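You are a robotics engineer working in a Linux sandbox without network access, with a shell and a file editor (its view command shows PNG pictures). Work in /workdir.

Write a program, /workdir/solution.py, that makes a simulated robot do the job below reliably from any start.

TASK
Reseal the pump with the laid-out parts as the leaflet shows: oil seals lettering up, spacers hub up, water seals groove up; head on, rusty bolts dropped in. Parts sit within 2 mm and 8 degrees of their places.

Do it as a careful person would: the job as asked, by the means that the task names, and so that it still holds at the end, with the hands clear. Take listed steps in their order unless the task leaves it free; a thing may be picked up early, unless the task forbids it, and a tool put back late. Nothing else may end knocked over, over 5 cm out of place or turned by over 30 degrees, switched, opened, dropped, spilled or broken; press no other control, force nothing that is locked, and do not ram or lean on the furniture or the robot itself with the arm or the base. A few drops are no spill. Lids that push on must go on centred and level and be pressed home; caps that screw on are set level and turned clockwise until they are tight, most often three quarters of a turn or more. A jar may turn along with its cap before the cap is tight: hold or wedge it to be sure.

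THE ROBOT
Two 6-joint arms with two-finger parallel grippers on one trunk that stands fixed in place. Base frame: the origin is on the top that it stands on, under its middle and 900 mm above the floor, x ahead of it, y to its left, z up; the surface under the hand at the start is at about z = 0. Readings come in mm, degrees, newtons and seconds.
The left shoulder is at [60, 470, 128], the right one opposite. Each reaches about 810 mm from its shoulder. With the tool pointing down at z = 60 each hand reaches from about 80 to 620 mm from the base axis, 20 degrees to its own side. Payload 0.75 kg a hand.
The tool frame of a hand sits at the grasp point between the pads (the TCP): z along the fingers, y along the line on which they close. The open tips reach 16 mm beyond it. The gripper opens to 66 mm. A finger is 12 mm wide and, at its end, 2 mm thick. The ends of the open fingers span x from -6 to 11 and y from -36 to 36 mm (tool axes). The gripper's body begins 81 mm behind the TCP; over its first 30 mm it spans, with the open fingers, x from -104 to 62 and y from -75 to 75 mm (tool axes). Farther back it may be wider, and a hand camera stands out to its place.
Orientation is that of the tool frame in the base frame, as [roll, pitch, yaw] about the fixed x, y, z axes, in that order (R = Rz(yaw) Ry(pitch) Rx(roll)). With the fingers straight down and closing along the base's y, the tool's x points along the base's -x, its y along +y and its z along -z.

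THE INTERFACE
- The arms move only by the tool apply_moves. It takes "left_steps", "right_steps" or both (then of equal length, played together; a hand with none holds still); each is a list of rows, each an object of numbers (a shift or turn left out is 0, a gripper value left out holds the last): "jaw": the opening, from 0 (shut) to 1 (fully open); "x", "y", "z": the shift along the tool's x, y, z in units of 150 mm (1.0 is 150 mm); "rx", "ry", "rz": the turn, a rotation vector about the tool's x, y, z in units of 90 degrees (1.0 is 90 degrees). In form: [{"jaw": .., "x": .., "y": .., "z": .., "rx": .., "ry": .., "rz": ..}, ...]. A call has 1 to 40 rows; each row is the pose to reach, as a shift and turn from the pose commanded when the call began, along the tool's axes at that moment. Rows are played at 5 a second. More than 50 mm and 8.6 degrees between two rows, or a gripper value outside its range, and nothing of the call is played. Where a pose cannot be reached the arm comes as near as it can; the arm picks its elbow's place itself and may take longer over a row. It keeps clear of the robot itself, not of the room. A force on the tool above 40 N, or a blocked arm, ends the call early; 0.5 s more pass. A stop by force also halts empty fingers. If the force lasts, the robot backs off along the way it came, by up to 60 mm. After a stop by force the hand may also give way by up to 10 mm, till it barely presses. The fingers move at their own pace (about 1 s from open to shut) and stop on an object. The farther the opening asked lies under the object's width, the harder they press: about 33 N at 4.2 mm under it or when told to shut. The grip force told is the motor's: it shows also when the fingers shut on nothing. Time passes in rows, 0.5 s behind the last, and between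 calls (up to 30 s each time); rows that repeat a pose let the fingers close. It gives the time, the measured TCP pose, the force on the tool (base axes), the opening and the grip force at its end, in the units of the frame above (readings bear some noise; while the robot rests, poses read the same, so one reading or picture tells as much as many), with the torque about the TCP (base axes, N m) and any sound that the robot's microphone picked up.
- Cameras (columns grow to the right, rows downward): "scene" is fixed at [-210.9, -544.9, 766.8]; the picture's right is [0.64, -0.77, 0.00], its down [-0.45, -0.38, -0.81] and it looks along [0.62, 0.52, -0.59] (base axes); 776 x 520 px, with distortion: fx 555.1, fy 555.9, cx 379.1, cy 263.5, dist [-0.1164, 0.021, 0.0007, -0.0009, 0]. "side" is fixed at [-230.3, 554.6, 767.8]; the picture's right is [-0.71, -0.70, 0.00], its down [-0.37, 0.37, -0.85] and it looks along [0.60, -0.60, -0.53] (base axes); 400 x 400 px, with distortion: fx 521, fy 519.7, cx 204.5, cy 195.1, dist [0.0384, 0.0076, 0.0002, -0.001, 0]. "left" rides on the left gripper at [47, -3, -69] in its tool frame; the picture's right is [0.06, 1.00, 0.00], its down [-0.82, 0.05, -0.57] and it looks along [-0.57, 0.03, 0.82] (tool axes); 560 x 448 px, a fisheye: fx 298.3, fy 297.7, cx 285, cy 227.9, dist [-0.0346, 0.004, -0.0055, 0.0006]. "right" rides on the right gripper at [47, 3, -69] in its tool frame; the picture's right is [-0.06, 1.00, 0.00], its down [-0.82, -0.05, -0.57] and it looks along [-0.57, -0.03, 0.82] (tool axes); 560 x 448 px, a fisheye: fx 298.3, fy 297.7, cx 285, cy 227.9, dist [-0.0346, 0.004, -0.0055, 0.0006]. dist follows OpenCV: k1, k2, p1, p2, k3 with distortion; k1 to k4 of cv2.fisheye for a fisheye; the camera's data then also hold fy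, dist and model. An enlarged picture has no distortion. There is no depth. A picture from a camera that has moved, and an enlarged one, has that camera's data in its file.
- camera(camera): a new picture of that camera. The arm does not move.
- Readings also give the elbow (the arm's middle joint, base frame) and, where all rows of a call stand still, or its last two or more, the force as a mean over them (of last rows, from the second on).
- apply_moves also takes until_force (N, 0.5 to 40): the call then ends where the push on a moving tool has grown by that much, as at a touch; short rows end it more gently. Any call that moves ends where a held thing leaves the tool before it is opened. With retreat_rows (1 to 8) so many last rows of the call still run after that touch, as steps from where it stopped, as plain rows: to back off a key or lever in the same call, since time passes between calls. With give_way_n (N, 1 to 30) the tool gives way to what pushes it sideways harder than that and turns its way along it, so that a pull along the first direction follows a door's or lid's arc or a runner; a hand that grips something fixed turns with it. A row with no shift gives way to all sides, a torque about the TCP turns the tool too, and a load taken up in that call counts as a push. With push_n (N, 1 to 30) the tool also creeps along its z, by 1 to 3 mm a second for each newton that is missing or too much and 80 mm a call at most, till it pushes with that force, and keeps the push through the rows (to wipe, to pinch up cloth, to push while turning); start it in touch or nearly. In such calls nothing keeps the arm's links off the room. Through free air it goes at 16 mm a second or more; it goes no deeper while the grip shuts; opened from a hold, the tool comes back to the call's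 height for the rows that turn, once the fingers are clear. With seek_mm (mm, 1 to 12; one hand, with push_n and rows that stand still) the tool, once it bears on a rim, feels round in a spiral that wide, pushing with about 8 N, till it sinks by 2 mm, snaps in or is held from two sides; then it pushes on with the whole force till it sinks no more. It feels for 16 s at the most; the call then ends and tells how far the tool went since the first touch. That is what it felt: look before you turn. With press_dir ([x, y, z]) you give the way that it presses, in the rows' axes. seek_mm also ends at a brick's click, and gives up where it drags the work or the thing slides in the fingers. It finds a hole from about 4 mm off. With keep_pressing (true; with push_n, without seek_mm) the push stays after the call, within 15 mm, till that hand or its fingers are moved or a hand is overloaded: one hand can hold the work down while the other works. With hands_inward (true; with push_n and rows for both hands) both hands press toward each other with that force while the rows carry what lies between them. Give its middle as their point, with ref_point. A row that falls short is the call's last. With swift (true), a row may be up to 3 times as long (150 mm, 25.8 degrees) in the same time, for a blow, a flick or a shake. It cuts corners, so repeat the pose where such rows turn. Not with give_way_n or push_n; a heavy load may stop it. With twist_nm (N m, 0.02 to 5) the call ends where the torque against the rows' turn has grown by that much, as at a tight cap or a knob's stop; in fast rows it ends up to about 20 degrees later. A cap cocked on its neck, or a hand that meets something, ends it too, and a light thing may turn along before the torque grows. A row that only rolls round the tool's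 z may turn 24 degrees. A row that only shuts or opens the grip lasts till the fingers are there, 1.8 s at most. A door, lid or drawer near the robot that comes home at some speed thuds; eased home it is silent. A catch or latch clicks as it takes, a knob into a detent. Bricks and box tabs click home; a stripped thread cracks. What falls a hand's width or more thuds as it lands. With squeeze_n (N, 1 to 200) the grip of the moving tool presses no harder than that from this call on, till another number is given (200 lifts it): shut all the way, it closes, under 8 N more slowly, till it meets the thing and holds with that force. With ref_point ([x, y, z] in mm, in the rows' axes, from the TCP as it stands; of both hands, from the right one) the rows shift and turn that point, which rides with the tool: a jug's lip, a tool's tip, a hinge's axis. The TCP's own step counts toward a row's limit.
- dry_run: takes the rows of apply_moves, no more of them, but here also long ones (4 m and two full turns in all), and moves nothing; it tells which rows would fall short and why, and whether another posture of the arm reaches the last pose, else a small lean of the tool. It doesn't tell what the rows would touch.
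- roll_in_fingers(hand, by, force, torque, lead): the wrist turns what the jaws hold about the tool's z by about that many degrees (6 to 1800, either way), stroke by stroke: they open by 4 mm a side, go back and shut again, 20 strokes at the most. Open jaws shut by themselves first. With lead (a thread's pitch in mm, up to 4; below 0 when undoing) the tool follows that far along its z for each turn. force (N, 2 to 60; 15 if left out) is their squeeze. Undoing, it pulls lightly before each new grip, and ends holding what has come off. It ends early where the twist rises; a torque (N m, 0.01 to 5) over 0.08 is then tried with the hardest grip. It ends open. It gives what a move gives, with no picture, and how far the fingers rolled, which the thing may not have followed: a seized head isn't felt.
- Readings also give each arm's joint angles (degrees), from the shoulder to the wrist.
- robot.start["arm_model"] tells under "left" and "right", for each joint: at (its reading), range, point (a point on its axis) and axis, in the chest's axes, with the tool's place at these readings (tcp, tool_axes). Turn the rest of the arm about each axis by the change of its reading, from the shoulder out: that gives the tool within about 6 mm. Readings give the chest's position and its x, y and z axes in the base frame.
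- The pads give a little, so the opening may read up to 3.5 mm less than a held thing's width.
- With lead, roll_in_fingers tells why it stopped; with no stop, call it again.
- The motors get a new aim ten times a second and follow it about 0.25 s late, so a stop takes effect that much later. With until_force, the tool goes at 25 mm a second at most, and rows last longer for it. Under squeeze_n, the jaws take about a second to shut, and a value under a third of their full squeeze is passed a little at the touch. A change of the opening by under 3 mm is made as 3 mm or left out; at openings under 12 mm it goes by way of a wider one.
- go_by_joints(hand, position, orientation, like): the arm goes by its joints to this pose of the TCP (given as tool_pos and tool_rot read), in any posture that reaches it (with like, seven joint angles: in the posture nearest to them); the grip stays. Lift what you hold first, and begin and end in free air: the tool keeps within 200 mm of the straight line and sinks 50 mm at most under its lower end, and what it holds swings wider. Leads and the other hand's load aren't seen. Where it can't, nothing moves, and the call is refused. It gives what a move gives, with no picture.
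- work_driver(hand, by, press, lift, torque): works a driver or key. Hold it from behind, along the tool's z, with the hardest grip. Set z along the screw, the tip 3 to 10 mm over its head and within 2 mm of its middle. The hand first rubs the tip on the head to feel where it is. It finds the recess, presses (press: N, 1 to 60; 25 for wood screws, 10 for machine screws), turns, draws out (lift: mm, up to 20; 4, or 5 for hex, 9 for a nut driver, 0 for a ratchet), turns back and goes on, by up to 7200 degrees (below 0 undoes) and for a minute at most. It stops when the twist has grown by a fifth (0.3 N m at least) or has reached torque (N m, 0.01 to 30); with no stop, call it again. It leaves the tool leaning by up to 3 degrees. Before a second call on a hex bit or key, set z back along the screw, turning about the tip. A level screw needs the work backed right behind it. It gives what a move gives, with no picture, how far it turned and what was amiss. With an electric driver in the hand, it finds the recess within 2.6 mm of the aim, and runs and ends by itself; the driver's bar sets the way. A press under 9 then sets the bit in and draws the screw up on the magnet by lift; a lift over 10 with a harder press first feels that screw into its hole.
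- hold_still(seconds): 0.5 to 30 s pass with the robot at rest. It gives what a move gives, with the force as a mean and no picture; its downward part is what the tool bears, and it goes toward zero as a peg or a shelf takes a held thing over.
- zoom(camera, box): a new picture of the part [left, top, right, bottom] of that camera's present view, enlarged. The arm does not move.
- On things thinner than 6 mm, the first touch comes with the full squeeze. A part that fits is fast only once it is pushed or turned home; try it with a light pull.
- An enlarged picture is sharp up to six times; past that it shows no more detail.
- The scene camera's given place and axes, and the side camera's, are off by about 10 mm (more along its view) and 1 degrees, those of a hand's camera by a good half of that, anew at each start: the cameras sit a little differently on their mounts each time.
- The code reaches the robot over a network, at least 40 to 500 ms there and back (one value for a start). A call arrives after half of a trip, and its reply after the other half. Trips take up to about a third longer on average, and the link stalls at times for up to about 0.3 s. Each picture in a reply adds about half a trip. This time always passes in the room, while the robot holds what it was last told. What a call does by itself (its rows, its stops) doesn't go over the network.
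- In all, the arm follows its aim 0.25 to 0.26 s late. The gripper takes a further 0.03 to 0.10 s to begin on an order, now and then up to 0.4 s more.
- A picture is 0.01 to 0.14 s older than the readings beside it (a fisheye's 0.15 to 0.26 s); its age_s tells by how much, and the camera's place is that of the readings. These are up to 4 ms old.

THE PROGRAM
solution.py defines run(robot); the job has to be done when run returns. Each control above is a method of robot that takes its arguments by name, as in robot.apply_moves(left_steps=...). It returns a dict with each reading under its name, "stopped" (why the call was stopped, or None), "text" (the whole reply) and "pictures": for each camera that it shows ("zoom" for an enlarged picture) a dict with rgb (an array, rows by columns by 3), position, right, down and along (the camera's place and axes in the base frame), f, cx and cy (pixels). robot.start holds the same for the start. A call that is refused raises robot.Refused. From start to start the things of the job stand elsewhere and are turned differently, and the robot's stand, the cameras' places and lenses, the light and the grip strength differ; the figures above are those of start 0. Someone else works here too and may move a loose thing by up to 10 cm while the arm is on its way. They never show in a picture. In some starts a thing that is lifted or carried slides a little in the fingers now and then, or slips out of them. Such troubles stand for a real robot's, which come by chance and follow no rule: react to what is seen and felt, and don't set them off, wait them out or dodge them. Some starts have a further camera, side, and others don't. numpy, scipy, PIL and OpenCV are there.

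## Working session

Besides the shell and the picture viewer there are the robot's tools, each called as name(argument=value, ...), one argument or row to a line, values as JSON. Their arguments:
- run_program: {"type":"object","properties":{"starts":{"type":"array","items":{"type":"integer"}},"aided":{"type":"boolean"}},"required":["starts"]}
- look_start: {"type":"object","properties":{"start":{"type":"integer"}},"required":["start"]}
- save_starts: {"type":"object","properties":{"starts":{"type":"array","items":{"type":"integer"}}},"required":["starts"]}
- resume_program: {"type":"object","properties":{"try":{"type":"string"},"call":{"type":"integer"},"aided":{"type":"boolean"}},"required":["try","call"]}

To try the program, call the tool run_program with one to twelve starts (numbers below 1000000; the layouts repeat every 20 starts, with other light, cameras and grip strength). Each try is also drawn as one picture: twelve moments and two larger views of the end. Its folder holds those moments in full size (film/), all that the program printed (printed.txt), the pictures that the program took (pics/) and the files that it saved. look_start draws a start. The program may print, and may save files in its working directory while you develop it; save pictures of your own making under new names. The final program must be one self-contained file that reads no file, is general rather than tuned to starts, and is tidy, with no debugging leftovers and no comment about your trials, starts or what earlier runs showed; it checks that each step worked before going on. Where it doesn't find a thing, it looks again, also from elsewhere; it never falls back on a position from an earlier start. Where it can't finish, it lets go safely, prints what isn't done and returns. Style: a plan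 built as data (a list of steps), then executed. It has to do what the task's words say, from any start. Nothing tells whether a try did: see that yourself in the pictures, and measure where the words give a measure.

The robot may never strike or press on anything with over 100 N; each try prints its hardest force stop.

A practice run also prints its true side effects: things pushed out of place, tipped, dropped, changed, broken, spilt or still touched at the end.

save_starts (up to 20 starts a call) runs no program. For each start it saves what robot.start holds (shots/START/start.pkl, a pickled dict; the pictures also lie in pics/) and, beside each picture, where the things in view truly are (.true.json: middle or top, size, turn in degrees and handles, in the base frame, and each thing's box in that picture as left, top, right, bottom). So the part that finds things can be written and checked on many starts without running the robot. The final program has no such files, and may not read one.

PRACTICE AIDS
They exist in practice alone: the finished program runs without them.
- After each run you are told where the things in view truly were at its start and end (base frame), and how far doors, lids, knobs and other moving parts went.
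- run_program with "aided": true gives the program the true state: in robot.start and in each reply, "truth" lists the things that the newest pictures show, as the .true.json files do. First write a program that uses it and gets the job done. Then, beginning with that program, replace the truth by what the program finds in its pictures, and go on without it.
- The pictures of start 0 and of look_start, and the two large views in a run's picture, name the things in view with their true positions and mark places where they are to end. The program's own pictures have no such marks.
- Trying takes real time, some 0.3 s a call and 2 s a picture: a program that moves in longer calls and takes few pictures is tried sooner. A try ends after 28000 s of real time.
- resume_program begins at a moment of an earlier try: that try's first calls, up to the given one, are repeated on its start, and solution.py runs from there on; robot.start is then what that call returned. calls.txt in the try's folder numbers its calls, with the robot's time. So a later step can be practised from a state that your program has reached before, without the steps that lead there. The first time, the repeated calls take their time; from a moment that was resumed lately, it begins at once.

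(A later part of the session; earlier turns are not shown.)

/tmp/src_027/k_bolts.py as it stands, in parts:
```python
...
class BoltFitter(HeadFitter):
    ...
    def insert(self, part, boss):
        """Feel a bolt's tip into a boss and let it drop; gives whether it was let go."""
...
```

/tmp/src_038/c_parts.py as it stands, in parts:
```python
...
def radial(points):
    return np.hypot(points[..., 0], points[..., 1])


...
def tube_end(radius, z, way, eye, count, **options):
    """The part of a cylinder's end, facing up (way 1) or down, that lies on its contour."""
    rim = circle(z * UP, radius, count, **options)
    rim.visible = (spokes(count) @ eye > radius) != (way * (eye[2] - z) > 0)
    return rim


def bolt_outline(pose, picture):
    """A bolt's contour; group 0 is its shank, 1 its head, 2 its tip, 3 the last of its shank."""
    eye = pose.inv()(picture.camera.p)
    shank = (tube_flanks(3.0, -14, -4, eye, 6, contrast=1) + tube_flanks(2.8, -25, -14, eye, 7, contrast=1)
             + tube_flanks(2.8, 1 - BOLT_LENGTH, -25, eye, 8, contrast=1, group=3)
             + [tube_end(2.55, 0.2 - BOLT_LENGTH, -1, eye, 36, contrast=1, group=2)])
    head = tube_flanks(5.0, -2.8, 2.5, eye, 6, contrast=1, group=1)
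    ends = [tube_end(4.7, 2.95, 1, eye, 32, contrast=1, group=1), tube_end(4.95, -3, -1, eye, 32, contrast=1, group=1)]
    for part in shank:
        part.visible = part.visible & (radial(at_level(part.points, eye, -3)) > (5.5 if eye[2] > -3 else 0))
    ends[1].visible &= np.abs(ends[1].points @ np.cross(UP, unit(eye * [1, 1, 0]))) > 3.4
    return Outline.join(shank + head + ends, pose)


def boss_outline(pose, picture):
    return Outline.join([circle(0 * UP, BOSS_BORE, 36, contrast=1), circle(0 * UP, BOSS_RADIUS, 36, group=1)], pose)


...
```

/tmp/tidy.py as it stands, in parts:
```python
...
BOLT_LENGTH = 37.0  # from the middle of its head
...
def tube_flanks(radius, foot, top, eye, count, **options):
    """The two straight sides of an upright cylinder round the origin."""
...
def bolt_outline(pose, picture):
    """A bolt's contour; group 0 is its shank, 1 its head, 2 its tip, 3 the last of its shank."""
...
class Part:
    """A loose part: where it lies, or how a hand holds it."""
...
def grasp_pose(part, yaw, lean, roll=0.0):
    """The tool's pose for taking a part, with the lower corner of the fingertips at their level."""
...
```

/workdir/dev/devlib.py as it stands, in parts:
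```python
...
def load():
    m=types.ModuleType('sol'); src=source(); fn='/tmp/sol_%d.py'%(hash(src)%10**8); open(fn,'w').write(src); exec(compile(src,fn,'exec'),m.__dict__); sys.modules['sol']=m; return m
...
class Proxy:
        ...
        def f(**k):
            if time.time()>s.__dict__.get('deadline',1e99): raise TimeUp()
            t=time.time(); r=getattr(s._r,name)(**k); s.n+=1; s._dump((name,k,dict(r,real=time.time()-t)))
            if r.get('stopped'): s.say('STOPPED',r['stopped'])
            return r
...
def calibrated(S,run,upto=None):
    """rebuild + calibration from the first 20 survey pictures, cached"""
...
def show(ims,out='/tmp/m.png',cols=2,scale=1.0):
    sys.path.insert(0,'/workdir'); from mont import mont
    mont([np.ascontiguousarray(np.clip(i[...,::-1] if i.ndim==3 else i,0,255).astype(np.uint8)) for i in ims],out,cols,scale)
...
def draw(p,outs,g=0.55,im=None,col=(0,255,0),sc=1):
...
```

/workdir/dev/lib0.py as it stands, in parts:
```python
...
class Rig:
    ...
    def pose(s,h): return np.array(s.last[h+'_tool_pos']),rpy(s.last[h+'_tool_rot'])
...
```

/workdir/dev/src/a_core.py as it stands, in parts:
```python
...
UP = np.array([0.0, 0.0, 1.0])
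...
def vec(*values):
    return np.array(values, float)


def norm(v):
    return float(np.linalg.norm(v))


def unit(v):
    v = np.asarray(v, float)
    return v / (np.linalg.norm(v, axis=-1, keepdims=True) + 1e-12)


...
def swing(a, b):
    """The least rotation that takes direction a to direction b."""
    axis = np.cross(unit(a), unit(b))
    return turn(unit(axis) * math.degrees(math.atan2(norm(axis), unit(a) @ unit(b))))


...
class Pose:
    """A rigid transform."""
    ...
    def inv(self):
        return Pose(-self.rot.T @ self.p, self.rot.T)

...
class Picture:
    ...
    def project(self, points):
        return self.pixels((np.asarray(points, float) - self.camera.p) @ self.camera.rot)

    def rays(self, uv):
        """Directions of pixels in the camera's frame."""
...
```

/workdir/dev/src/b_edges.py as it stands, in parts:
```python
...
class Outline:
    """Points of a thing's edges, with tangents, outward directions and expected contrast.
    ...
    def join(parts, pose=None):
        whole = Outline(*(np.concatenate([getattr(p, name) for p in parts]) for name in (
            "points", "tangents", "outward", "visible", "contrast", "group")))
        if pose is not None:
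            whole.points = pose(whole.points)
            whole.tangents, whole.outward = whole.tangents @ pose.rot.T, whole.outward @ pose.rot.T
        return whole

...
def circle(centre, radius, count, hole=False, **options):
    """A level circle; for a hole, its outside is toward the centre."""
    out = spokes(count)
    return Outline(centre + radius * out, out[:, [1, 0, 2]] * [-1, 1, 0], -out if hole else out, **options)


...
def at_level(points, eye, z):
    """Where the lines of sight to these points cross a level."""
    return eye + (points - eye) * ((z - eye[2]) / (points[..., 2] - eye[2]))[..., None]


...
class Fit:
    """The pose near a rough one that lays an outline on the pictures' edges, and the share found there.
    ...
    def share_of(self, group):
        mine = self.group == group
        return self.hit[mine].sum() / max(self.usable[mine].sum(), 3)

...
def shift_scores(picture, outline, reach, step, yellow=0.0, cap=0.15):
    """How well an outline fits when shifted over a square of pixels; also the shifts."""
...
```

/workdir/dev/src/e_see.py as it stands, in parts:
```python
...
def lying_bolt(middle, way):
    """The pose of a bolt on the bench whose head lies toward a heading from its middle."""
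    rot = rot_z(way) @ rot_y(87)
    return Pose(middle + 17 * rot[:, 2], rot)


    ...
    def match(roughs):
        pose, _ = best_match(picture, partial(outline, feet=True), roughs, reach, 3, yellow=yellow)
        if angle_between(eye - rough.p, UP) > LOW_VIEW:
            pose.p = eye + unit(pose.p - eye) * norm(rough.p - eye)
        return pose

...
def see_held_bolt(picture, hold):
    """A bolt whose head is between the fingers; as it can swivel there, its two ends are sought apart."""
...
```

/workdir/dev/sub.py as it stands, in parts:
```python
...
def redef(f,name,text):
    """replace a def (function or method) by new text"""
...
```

```bash
cd /workdir; cat > /tmp/t2.py <<'E'
import sys; sys.path.insert(0,'/workdir/dev')
from devlib import *
import re
S=load(); S.note=lambda *a:None
ims=[]
for run,calls in (('040_start72',(559,622,783)),('040_start78',(488,)),('033_start51',(619,)),('040_start71',(620,))):
    L,arms,P=calibrated(S,run)
    T=open(f'runs/{run}/out.txt').read().split('\n')
    for c in calls:
        p=next(p for p in P if p.n==c)
        l=next(l for l in T if l.startswith(f'[{c}] hold bolt'))
        v=[np.array(x.split(),float) for x in re.findall(r'\[([-\d. ]+)\]',l)[1:]]
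        p0=v[0]-v[1]
        # nominal hold: lean -35
        part=S.Part('bolt',S.lying_bolt(S.vec(300,200,4.1),180.))
        goal=S.grasp_pose(part,0,-35); h=goal.inv()@part.pose; h=S.Pose(p0,h.rot)
        fit=S.see_held_bolt(p,h); hh=p.tool.inv()@fit.pose
        print(run,c,h.rot[:,2],hh.rot[:,2],hh.p,fit.share,[round(fit.share_of(g),2) for g in range(4)])
        im=draw(p,S.bolt_outline(p.tool@h,p),col=(255,0,0)); im=draw(p,S.bolt_outline(fit.pose,p),im=im)
        ims.append(im)
show(ims,cols=3,scale=1.0)
E
python /tmp/t2.py
```

```text
040_start72 559 [ 0.79  0.   -0.62] [ 0.67  0.01 -0.74] [ 5.21  0.9  12.38] 0.5495162441590685 [np.float64(0.94), np.float64(0.57), np.float64(0.61), np.float64(0.26)]
040_start72 622 [ 0.79  0.   -0.62] [ 0.69  0.03 -0.72] [ 6.12  0.92 11.02] 0.6526037669236507 [np.float64(0.58), np.float64(0.65), np.float64(0.71), np.float64(0.62)]
040_start72 783 [ 0.79  0.   -0.62] [ 0.67  0.01 -0.74] [ 4.94  0.92 12.62] 0.640511446988877 [np.float64(0.77), np.float64(0.65), np.float64(0.58), np.float64(0.61)]
040_start78 488 [ 0.79  0.   -0.62] [ 0.71  0.06 -0.7 ] [ 4.26  0.75 12.96] 0.6927709364074041 [np.float64(0.28), np.float64(0.74), np.float64(0.57), np.float64(0.76)]
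033_start51 619 [ 0.79  0.   -0.62] [ 0.68  0.06 -0.73] [ 3.57  0.32 12.5 ] 0.6414835617141006 [np.float64(0.0), np.float64(0.71), np.float64(0.4), np.float64(0.61)]
040_start71 620 [ 0.79  0.   -0.62] [ 0.8   0.02 -0.6 ] [ 2.94  0.41 13.27] 0.6714532393797309 [np.float64(0.42), np.float64(0.74), np.float64(0.74), np.float64(0.5)]
```

View /tmp/m.png

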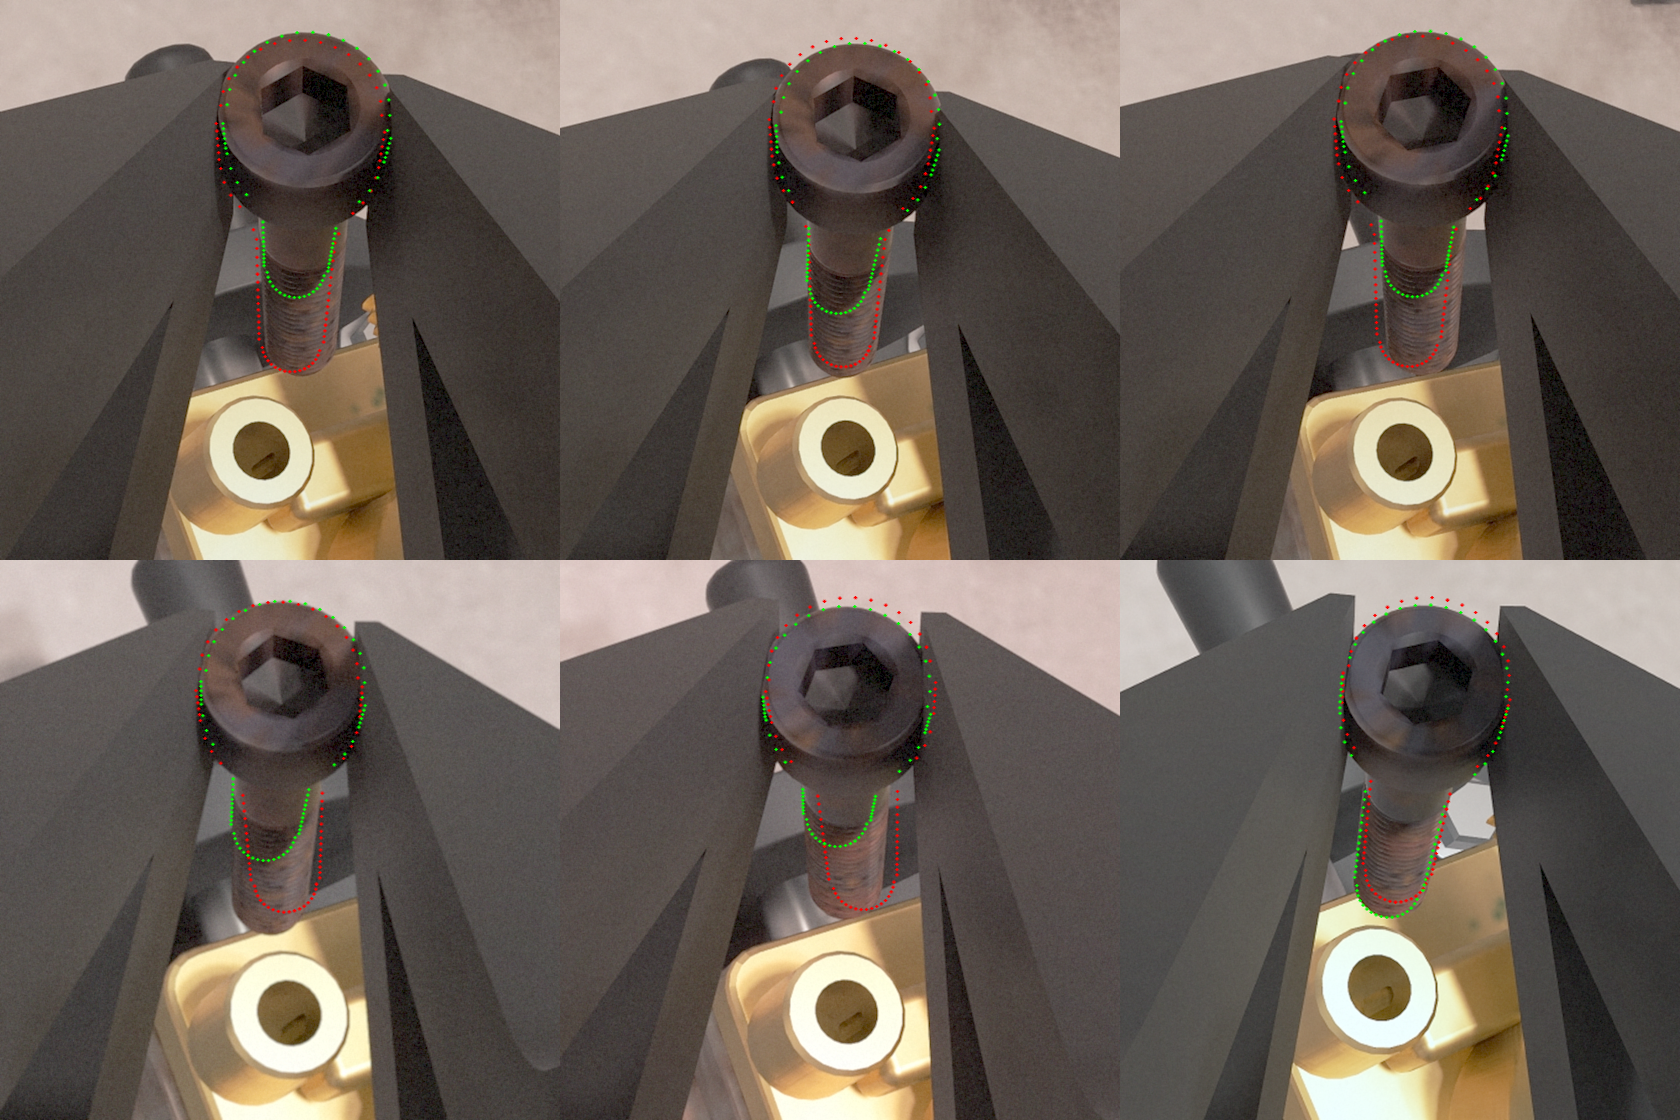

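```bash
cd /workdir; nproc; free -g | head -2; cat > /tmp/t3.py <<'E'
import sys; sys.path.insert(0,'/workdir/dev')
from devlib import *
import re, glob
from multiprocessing import Pool
S=load(); S.note=lambda *a:None
def one(run):
    try: T=open(f'runs/{run}/out.txt').read().split('\n')
    except: return []
    if not any('hold bolt' in l for l in T): return []
    L,arms,P=calibrated(S,run); out=[]; first=False
    for i,l in enumerate(T):
        if '] down ' in l: first=True; lean=l
        if 'hold bolt' in l:
            c=int(re.match(r'\[(\d+)',l)[1]); p=next(p for p in P if p.n==c)
            v=[np.array(x.split(),float) for x in re.findall(r'\[([-\d. ]+)\]',l)[1:]]
            res=next((x for x in T[i+1:] if 'missed' in x or 'RESULT' in x or 'put down' in x),'').split('] ',1)[-1][:22]
            p.arm=None
            out.append(dict(run=run,n=c,first=first,p0=v[0]-v[1],pic=p,res=res)); first=False
    return out
if __name__=='__main__':
    runs=sorted(r.split('/')[-1] for r in glob.glob('runs/040_*')+glob.glob('runs/036_*')+glob.glob('runs/033_*') if os.path.isdir(r))
    with Pool(3) as pool: R=pool.map(one,runs,1)
    pickle.dump(R,open('/tmp/heldbolts.pkl','wb')); print(sum(map(len,R)))
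E
time python /tmp/t3.py
```

```text
2
               total        used        free      shared  buff/cache   available
Mem:               3           0           3           0           0           3
195
real	0m25.668s
user	0m44.816s
sys	0m3.308s
```

```bash
cd /workdir; cat > /tmp/t4.py <<'E'
import sys; sys.path.insert(0,'/workdir/dev')
from devlib import *
S=load(); S.note=lambda *a:None
R=pickle.load(open('/tmp/heldbolts.pkl','rb'))
old=S.see_held_bolt
exec('''
def see_held_bolt2(picture, hold, W=0.5, Y=1, PEN=0.12):
    def outline(pose, picture, groups=(0, 1, 2, 3)):
        whole = Outline.join([bolt_outline(pose, picture), Outline.join([circle(3 * UP, 4.6, 32, group=1)], pose)])
        whole.contrast = 0 * whole.contrast
        whole.visible = whole.visible & np.isin(whole.group, groups)
        return whole

    def sight(z, reach, *weighted):
        point = rough(z * UP)
        pixels = reach * picture.focal[0] / norm(point - eye)
        scores = 0
        for weight, edges, yellow in weighted:
            score, shifts = shift_scores(picture, edges, pixels, 3, yellow)
            scores = scores + weight * score
        scores = scores - PEN * np.hypot(*np.meshgrid(shifts, shifts)) / pixels
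        row, column = np.unravel_index(scores.argmax(), scores.shape)
        return picture.camera.rot @ picture.rays(picture.project(point) + [shifts[column], shifts[row]])

    rough, eye = picture.tool @ hold, picture.camera.p
    beyond = Outline.join(tube_flanks(2.8, -BOLT_LENGTH - 22, -BOLT_LENGTH - 7, rough.inv()(eye), 10), rough)
    head = sight(0, 4, (1, outline(rough, picture, [1]), 0)) * norm(rough.p - eye)
    ray = sight(-BOLT_LENGTH, 7, (1, outline(rough, picture, [2, 3]), Y), (-W, beyond, Y))
    tip = ray * (ray @ head + math.sqrt(max(BOLT_LENGTH ** 2 - norm(np.cross(ray, head)) ** 2, 0)))
    start = Pose(eye + head, swing(rough.rot[:, 2], head - tip) @ rough.rot)
    return Fit([picture], outline, start, (0.8, 0.6, 0.8, 2, 2, 2), picture.tool.rot, (7, 5, 3), Y)
''',S.__dict__)
part=S.Part('bolt',S.lying_bolt(S.vec(300,200,4.1),180.))
goal=S.grasp_pose(part,0,-35); H=goal.inv()@part.pose
def chain(f):
    out=[]
    for run in R:
        for e in run:
            if e['first']: h=S.Pose(e['p0'],H.rot)
            fit=f(e['pic'],h); prior=h; h=e['pic'].tool.inv()@fit.pose; out.append((e,prior,fit))
    return out
if __name__=='__main__':
    A=chain(old); B=chain(S.see_held_bolt2)
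    ims=[]; D=[]
    for (e,pa,a),(_,pb,b) in zip(A,B):
        p=e['pic']; ta,tb=a.pose(-37*S.UP),b.pose(-37*S.UP); d=S.norm((ta-tb)[:2]); D.append(d)
        if d>0.8:
            print(len(ims),e['run'],e['n'],e['first'],round(d,2),round(a.share,2),round(b.share,2),e['res'])
            im=draw(p,S.bolt_outline(a.pose,p),col=(255,0,0)); im=draw(p,S.bolt_outline(b.pose,p),im=im); ims.append(im)
    print(np.percentile(D,[50,75,90]), np.percentile([b.share for _,_,b in B],[0,10,50]))
    show(ims[:40],cols=8,scale=0.42)
E
time python /tmp/t4.py
```

```text
0 033_start28 623 False 5.08 0.61 0.69 missed
1 033_start51 619 True 6.45 0.64 0.71 missed
2 033_start51 631 False 8.53 0.55 0.69 missed
3 033_start51 641 False 8.74 0.56 0.72 missed
4 033_start51 653 False 9.46 0.61 0.65 missed
5 033_start51 677 True 6.69 0.71 0.74 RESULT bolt 3 down
6 036_start35 538 True 6.69 0.5 0.75 RESULT bolt 3 standing
7 036_start51 617 True 1.32 0.6 0.47 RESULT bolt 2 standing
8 036_start62 539 True 0.86 0.64 0.61 RESULT bolt 2 standing
9 040_start72 559 True 7.32 0.55 0.61 missed
10 040_start72 569 False 7.99 0.48 0.59 missed
11 040_start72 582 False 9.27 0.59 0.61 missed
12 040_start72 595 False 13.94 0.56 0.63 missed
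13 040_start72 622 True 6.35 0.65 0.72 missed
14 040_start72 631 False 9.55 0.45 0.61 missed
15 040_start72 644 False 8.85 0.49 0.65 missed
16 040_start72 656 False 10.49 0.55 0.7 missed
17 040_start72 783 True 7.47 0.64 0.64 missed
18 040_start72 797 False 8.42 0.51 0.58 missed
19 040_start72 807 False 10.05 0.49 0.63 missed
20 040_start72 821 False 16.71 0.37 0.8 missed
21 040_start73 567 True 7.16 0.53 0.77 missed
22 040_start73 577 False 9.94 0.6 0.82 RESULT bolt 3 standing
23 040_start78 488 True 6.43 0.69 0.74 missed
24 040_start78 499 False 4.96 0.54 0.4 missed
25 040_start78 508 False 4.59 0.54 0.6 missed
26 040_start78 519 False 7.02 0.52 0.55 missed
[0.06 0.44 6.44] [0.4  0.6  0.69]
real	0m10.087s
user	0m9.196s
sys	0m0.772s
```

View /tmp/m.png

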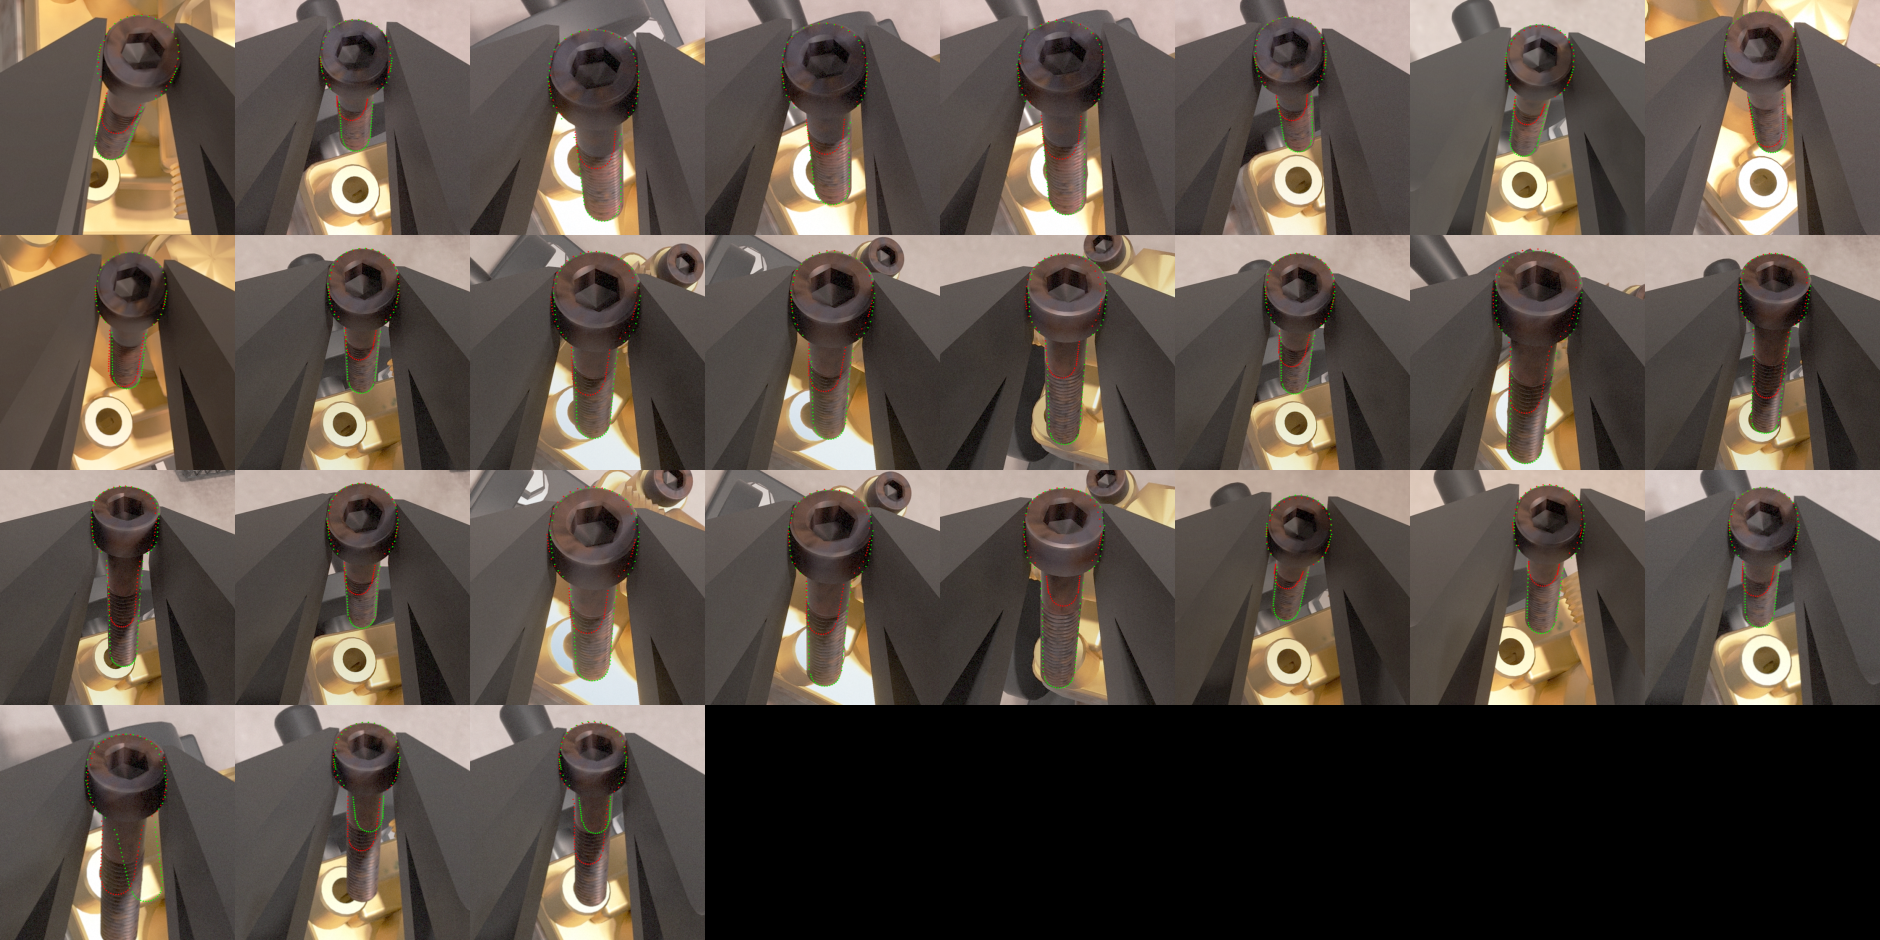

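```bash
cd /workdir; cat > /tmp/t5.py <<'E'
exec(open('/tmp/t4.py').read().split("if __name__")[0])
A=chain(old); B=chain(S.see_held_bolt2)
ims=[]
for (e,pa,a),(_,pb,b) in zip(A,B):
    p=e['pic']; ta,tb=a.pose(-37*S.UP),b.pose(-37*S.UP); d=S.norm((ta-tb)[:2])
    if 0.35<d<2:
        print(len(ims),e['run'],e['n'],e['first'],round(d,2),round(a.share,2),round(b.share,2),e['res'])
        im=draw(p,S.bolt_outline(a.pose,p),col=(255,0,0),sc=2); im=draw(p,S.bolt_outline(b.pose,p),im=im,sc=2)
        u,v=(2*p.project(ta)).astype(int); im=np.pad(im,((200,200),(200,200),(0,0)))[v-60:v+340,u:u+400]; ims.append(im)
show(ims[:40],cols=6,scale=0.8)
E
time python /tmp/t5.py
```

```text
0 033_start23 597 True 0.44 0.63 0.58 missed
1 033_start34 419 True 0.39 0.6 0.6 RESULT bolt 1 standing
2 033_start36 545 False 0.36 0.54 0.67 RESULT bolt 2 standing
3 033_start36 592 False 0.41 0.56 0.67 RESULT bolt 3 standing
4 033_start41 589 True 0.45 0.74 0.6 RESULT bolt 1 standing
5 033_start41 658 True 0.49 0.61 0.69 missed
6 033_start41 669 False 0.58 0.6 0.66 RESULT bolt 3 down
7 033_start42 509 True 0.4 0.7 0.59 RESULT bolt 1 standing
8 033_start42 545 True 0.38 0.75 0.66 missed
9 033_start42 554 False 0.55 0.65 0.69 missed
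10 033_start51 545 True 0.55 0.71 0.68 RESULT bolt 1 standing
11 033_start53 506 True 0.44 0.7 0.71 RESULT bolt 1 down
12 033_start53 577 True 0.39 0.67 0.71 RESULT bolt 3 standing
13 036_start35 516 True 0.47 0.63 0.54 RESULT bolt 2 standing
14 036_start48 380 True 0.41 0.64 0.65 RESULT bolt 0 standing
15 036_start48 427 True 0.35 0.67 0.7 missed
16 036_start48 473 True 0.67 0.69 0.79 missed
17 036_start48 494 False 0.37 0.72 0.6 RESULT bolt 3 standing
18 036_start51 617 True 1.32 0.6 0.47 RESULT bolt 2 standing
19 036_start60 449 True 0.41 0.59 0.55 RESULT bolt 0 standing
20 036_start60 508 True 0.4 0.58 0.55 missed
21 036_start61 521 True 0.49 0.67 0.68 RESULT bolt 1 down
22 036_start61 545 True 0.49 0.76 0.72 RESULT bolt 2 standing
23 036_start62 539 True 0.86 0.64 0.61 RESULT bolt 2 standing
24 036_start63 583 True 0.36 0.79 0.73 RESULT bolt 3 standing
25 036_start63 622 True 0.74 0.65 0.69 RESULT bolt 4 down
26 036_start66 700 True 0.43 0.7 0.71 missed
27 036_start67 461 True 0.45 0.76 0.78 RESULT bolt 1 down
28 036_start67 486 True 0.4 0.73 0.7 RESULT bolt 2 standing
29 040_start68 424 True 0.45 0.68 0.73 RESULT bolt 1 standing
30 040_start68 481 True 0.73 0.49 0.48 RESULT bolt 3 standing
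31 040_start70 588 True 0.48 0.83 0.72 RESULT bolt 2 standing
32 040_start72 486 True 0.56 0.57 0.61 missed
33 040_start73 490 True 0.43 0.69 0.71 RESULT bolt 1 standing
34 040_start75 535 True 0.49 0.69 0.57 RESULT bolt 2 standing
35 040_start77 486 True 0.49 0.66 0.64 missed
36 040_start77 494 False 0.5 0.57 0.65 RESULT bolt 2 down
37 040_start78 422 True 0.39 0.69 0.73 RESULT bolt 1 standing
38 040_start78 456 True 0.42 0.76 0.7 RESULT bolt 2 standing
39 040_start78 579 True 0.48 0.77 0.64 RESULT bolt 4 down
40 040_start79 474 True 0.53 0.63 0.68 RESULT bolt 1 standing
41 040_start79 497 True 0.51 0.75 0.69 RESULT bolt 2 standing
real	0m10.221s
user	0m9.461s
sys	0m0.894s
```

View /tmp/m.png

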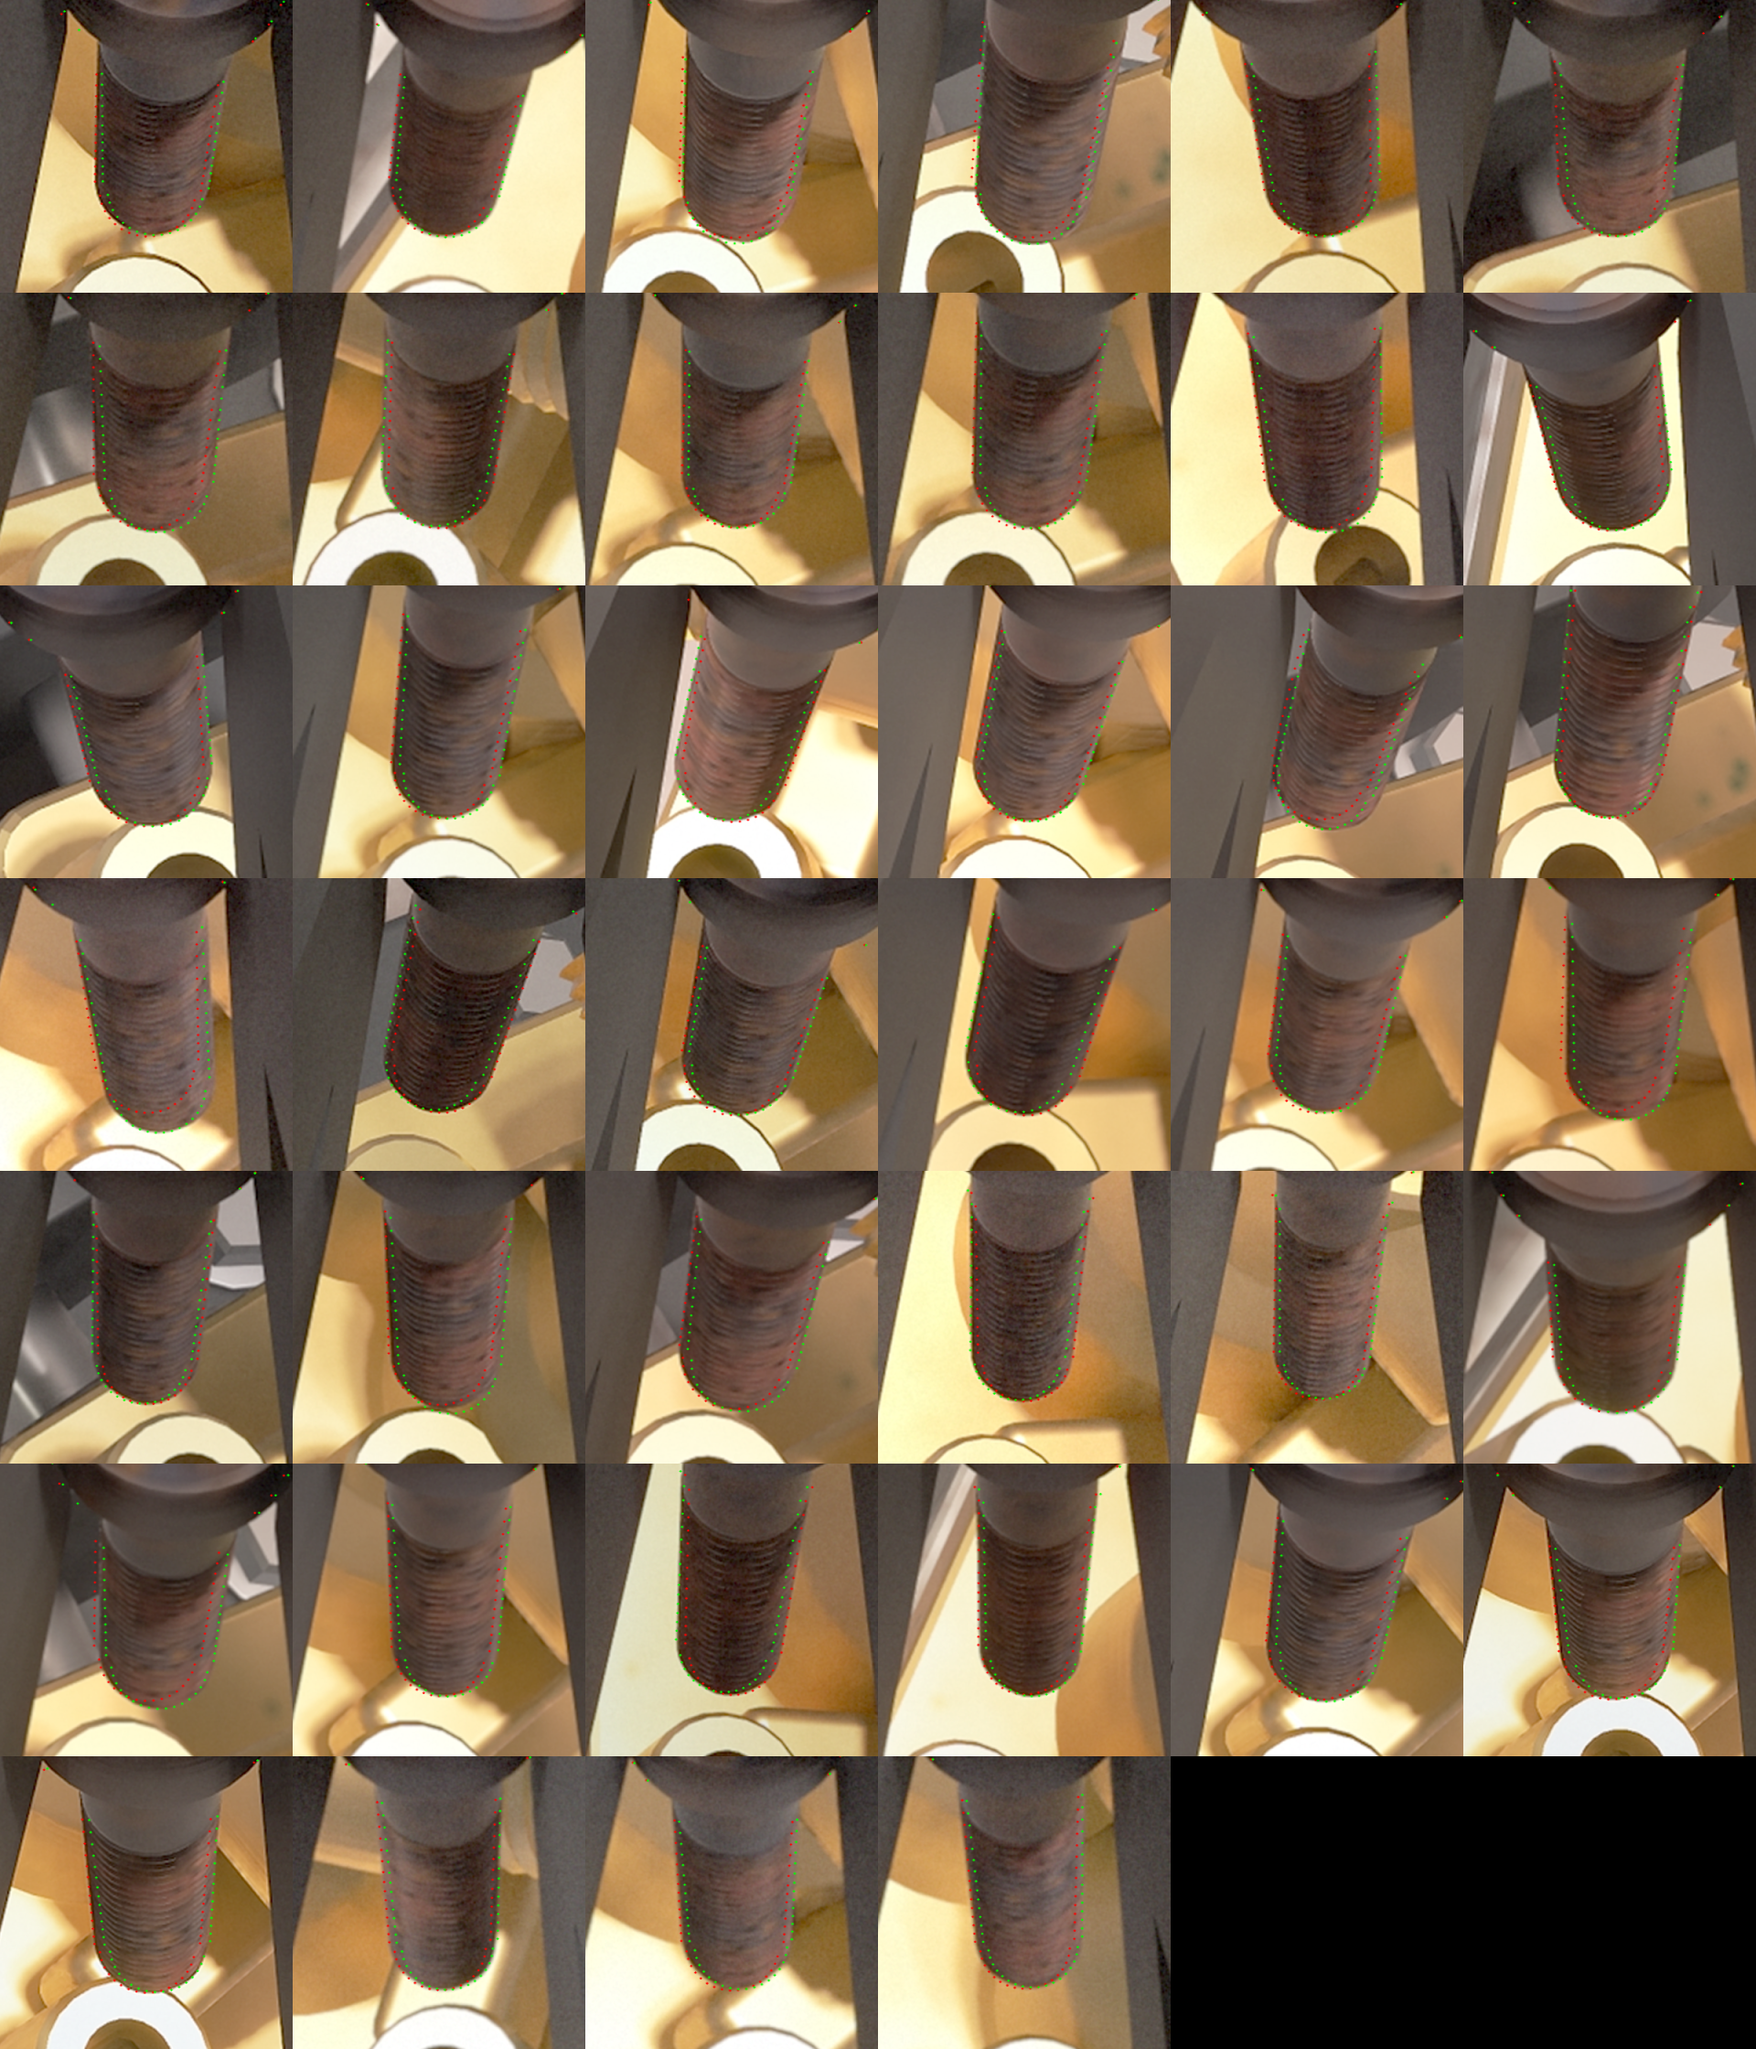

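```bash
cd /workdir; cat > /tmp/t6.py <<'E'
exec(open('/tmp/t4.py').read().split("if __name__")[0])
import inspect
src=open('dev/src/c_parts.py').read(); src=src[src.index('def bolt_outline'):src.index('def boss_outline')]
base=None
for r,t in ((2.8,2.55),(2.9,2.65),(3.0,2.55),(3.0,2.75),(3.0,2.9),(3.1,2.85)):
    exec(src.replace('2.8, -25','%g, -25'%r).replace('2.8, 1 -','%g, 1 -'%r).replace('2.55',str(t)),S.__dict__)
    B=chain(S.see_held_bolt2)
    tips=np.array([(e['pic'].tool.inv()@b.pose)(-37*S.UP) for e,_,b in B]); f=np.array([e['first'] for e,_,_ in B])
    if base is None: base=tips
    print(r,t,np.mean([[b.share]+[b.share_of(g) for g in range(4)] for _,_,b in B],0), np.median(tips-base,0), (np.linalg.norm(tips-base,axis=1)>1.5).sum())
E
time python /tmp/t6.py
```

```text
2.8 2.55 [0.68 0.62 0.7  0.71 0.62] [0. 0. 0.] 0
2.9 2.65 [0.71 0.72 0.69 0.77 0.72] [ 0.09 -0.08 -0.  ] 0
3.0 2.55 [0.77 0.95 0.71 0.71 0.96] [-0.06 -0.17  0.04] 3
3.0 2.75 [0.79 0.94 0.71 0.83 0.96] [ 0.11 -0.15  0.14] 3
3.0 2.9 [0.81 0.94 0.71 0.97 0.95] [ 0.23 -0.12  0.25] 3
3.1 2.85 [0.74 0.75 0.7  0.89 0.74] [ 0.09 -0.06  0.37] 3
real	0m23.161s
user	0m22.440s
sys	0m0.640s
```

```bash
cd /workdir; python - <<'E'
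import sys; sys.path.insert(0,'dev')
from sub import sub, redef
redef('dev/src/c_parts.py','bolt_outline','''def bolt_outline(pose, picture, thread=2.8, end=2.55):
    """A bolt's contour; group 0 is its shank, 1 its head, 2 its tip, 3 the last of its shank."""
    eye = pose.inv()(picture.camera.p)
    shank = (tube_flanks(3.0, -14, -4, eye, 6, contrast=1) + tube_flanks(thread, -25, -14, eye, 7, contrast=1)
             + tube_flanks(thread, 1 - BOLT_LENGTH, -25, eye, 8, contrast=1, group=3)
             + [tube_end(end, 0.2 - BOLT_LENGTH, -1, eye, 36, contrast=1, group=2)])
    head = tube_flanks(5.0, -2.8, 2.5, eye, 6, contrast=1, group=1)
    ends = [tube_end(4.7, 2.95, 1, eye, 32, contrast=1, group=1), tube_end(4.95, -3, -1, eye, 32, contrast=1, group=1)]
    for part in shank:
        part.visible = part.visible & (radial(at_level(part.points, eye, -3)) > (5.5 if eye[2] > -3 else 0))
    ends[1].visible &= np.abs(ends[1].points @ np.cross(UP, unit(eye * [1, 1, 0]))) > 3.4
    return Outline.join(shank + head + ends, pose)
''')
E
cat dev/sub.py; git diff --stat 2>/dev/null | tail -1; grep -n "def bolt_outline" -A14 dev/src/c_parts.py
```

```text
def sub(f,a,b):
    f='/workdir/dev/src/'+f.replace('.py','')+'.py'; s=open(f).read(); assert s.count(a)==1,(s.count(a),a); open(f,'w').write(s.replace(a,b))
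def redef(f,name,text):
    """replace a def (function or method) by new text"""
    import re
    f='/workdir/dev/src/'+f.replace('.py','')+'.py'; L=open(f).read().split('\n')
    i=[k for k,l in enumerate(L) if re.match(r'\s*def %s\('%name,l)]; assert len(i)==1,(name,i); i=i[0]
    ind=len(L[i])-len(L[i].lstrip()); j=i+1
    while j<len(L) and (not L[j].strip() or len(L[j])-len(L[j].lstrip())>ind): j+=1
    while not L[j-1].strip(): j-=1
    open(f,'w').write('\n'.join(L[:i]+(text.strip('\n').split('\n') if text.strip() else [])+L[j+(not text.strip()):]))
88:def bolt_outline(pose, picture):
89-    """A bolt's contour; group 0 is its shank, 1 its head, 2 its tip, 3 the last of its shank."""
90-    eye = pose.inv()(picture.camera.p)
91-    shank = (tube_flanks(3.0, -14, -4, eye, 6, contrast=1) + tube_flanks(2.8, -25, -14, eye, 7, contrast=1)
92-             + tube_flanks(2.8, 1 - BOLT_LENGTH, -25, eye, 8, contrast=1, group=3)
93-             + [tube_end(2.55, 0.2 - BOLT_LENGTH, -1, eye, 36, contrast=1, group=2)])
94-    head = tube_flanks(5.0, -2.8, 2.5, eye, 6, contrast=1, group=1)
95-    ends = [tube_end(4.7, 2.95, 1, eye, 32, contrast=1, group=1), tube_end(4.95, -3, -1, eye, 32, contrast=1, group=1)]
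96-    for part in shank:
97-        part.visible = part.visible & (radial(at_level(part.points, eye, -3)) > (5.5 if eye[2] > -3 else 0))
98-    ends[1].visible &= np.abs(ends[1].points @ np.cross(UP, unit(eye * [1, 1, 0]))) > 3.4
99-    return Outline.join(shank + head + ends, pose)
100-
101-
102-def boss_outline(pose, picture):Traceback (most recent call last):
  File "<stdin>", line 3, in <module>
  File "/workdir/dev/sub.py", line 6, in redef
    f='/workdir/dev/src/'+f.replace('.py','')+'.py'; L=open(f).read().split('\n')
                                                       ~~~~^^^
FileNotFoundError: [Errno 2] No such file or directory: '/workdir/dev/src/dev/src/c_parts.py'
```

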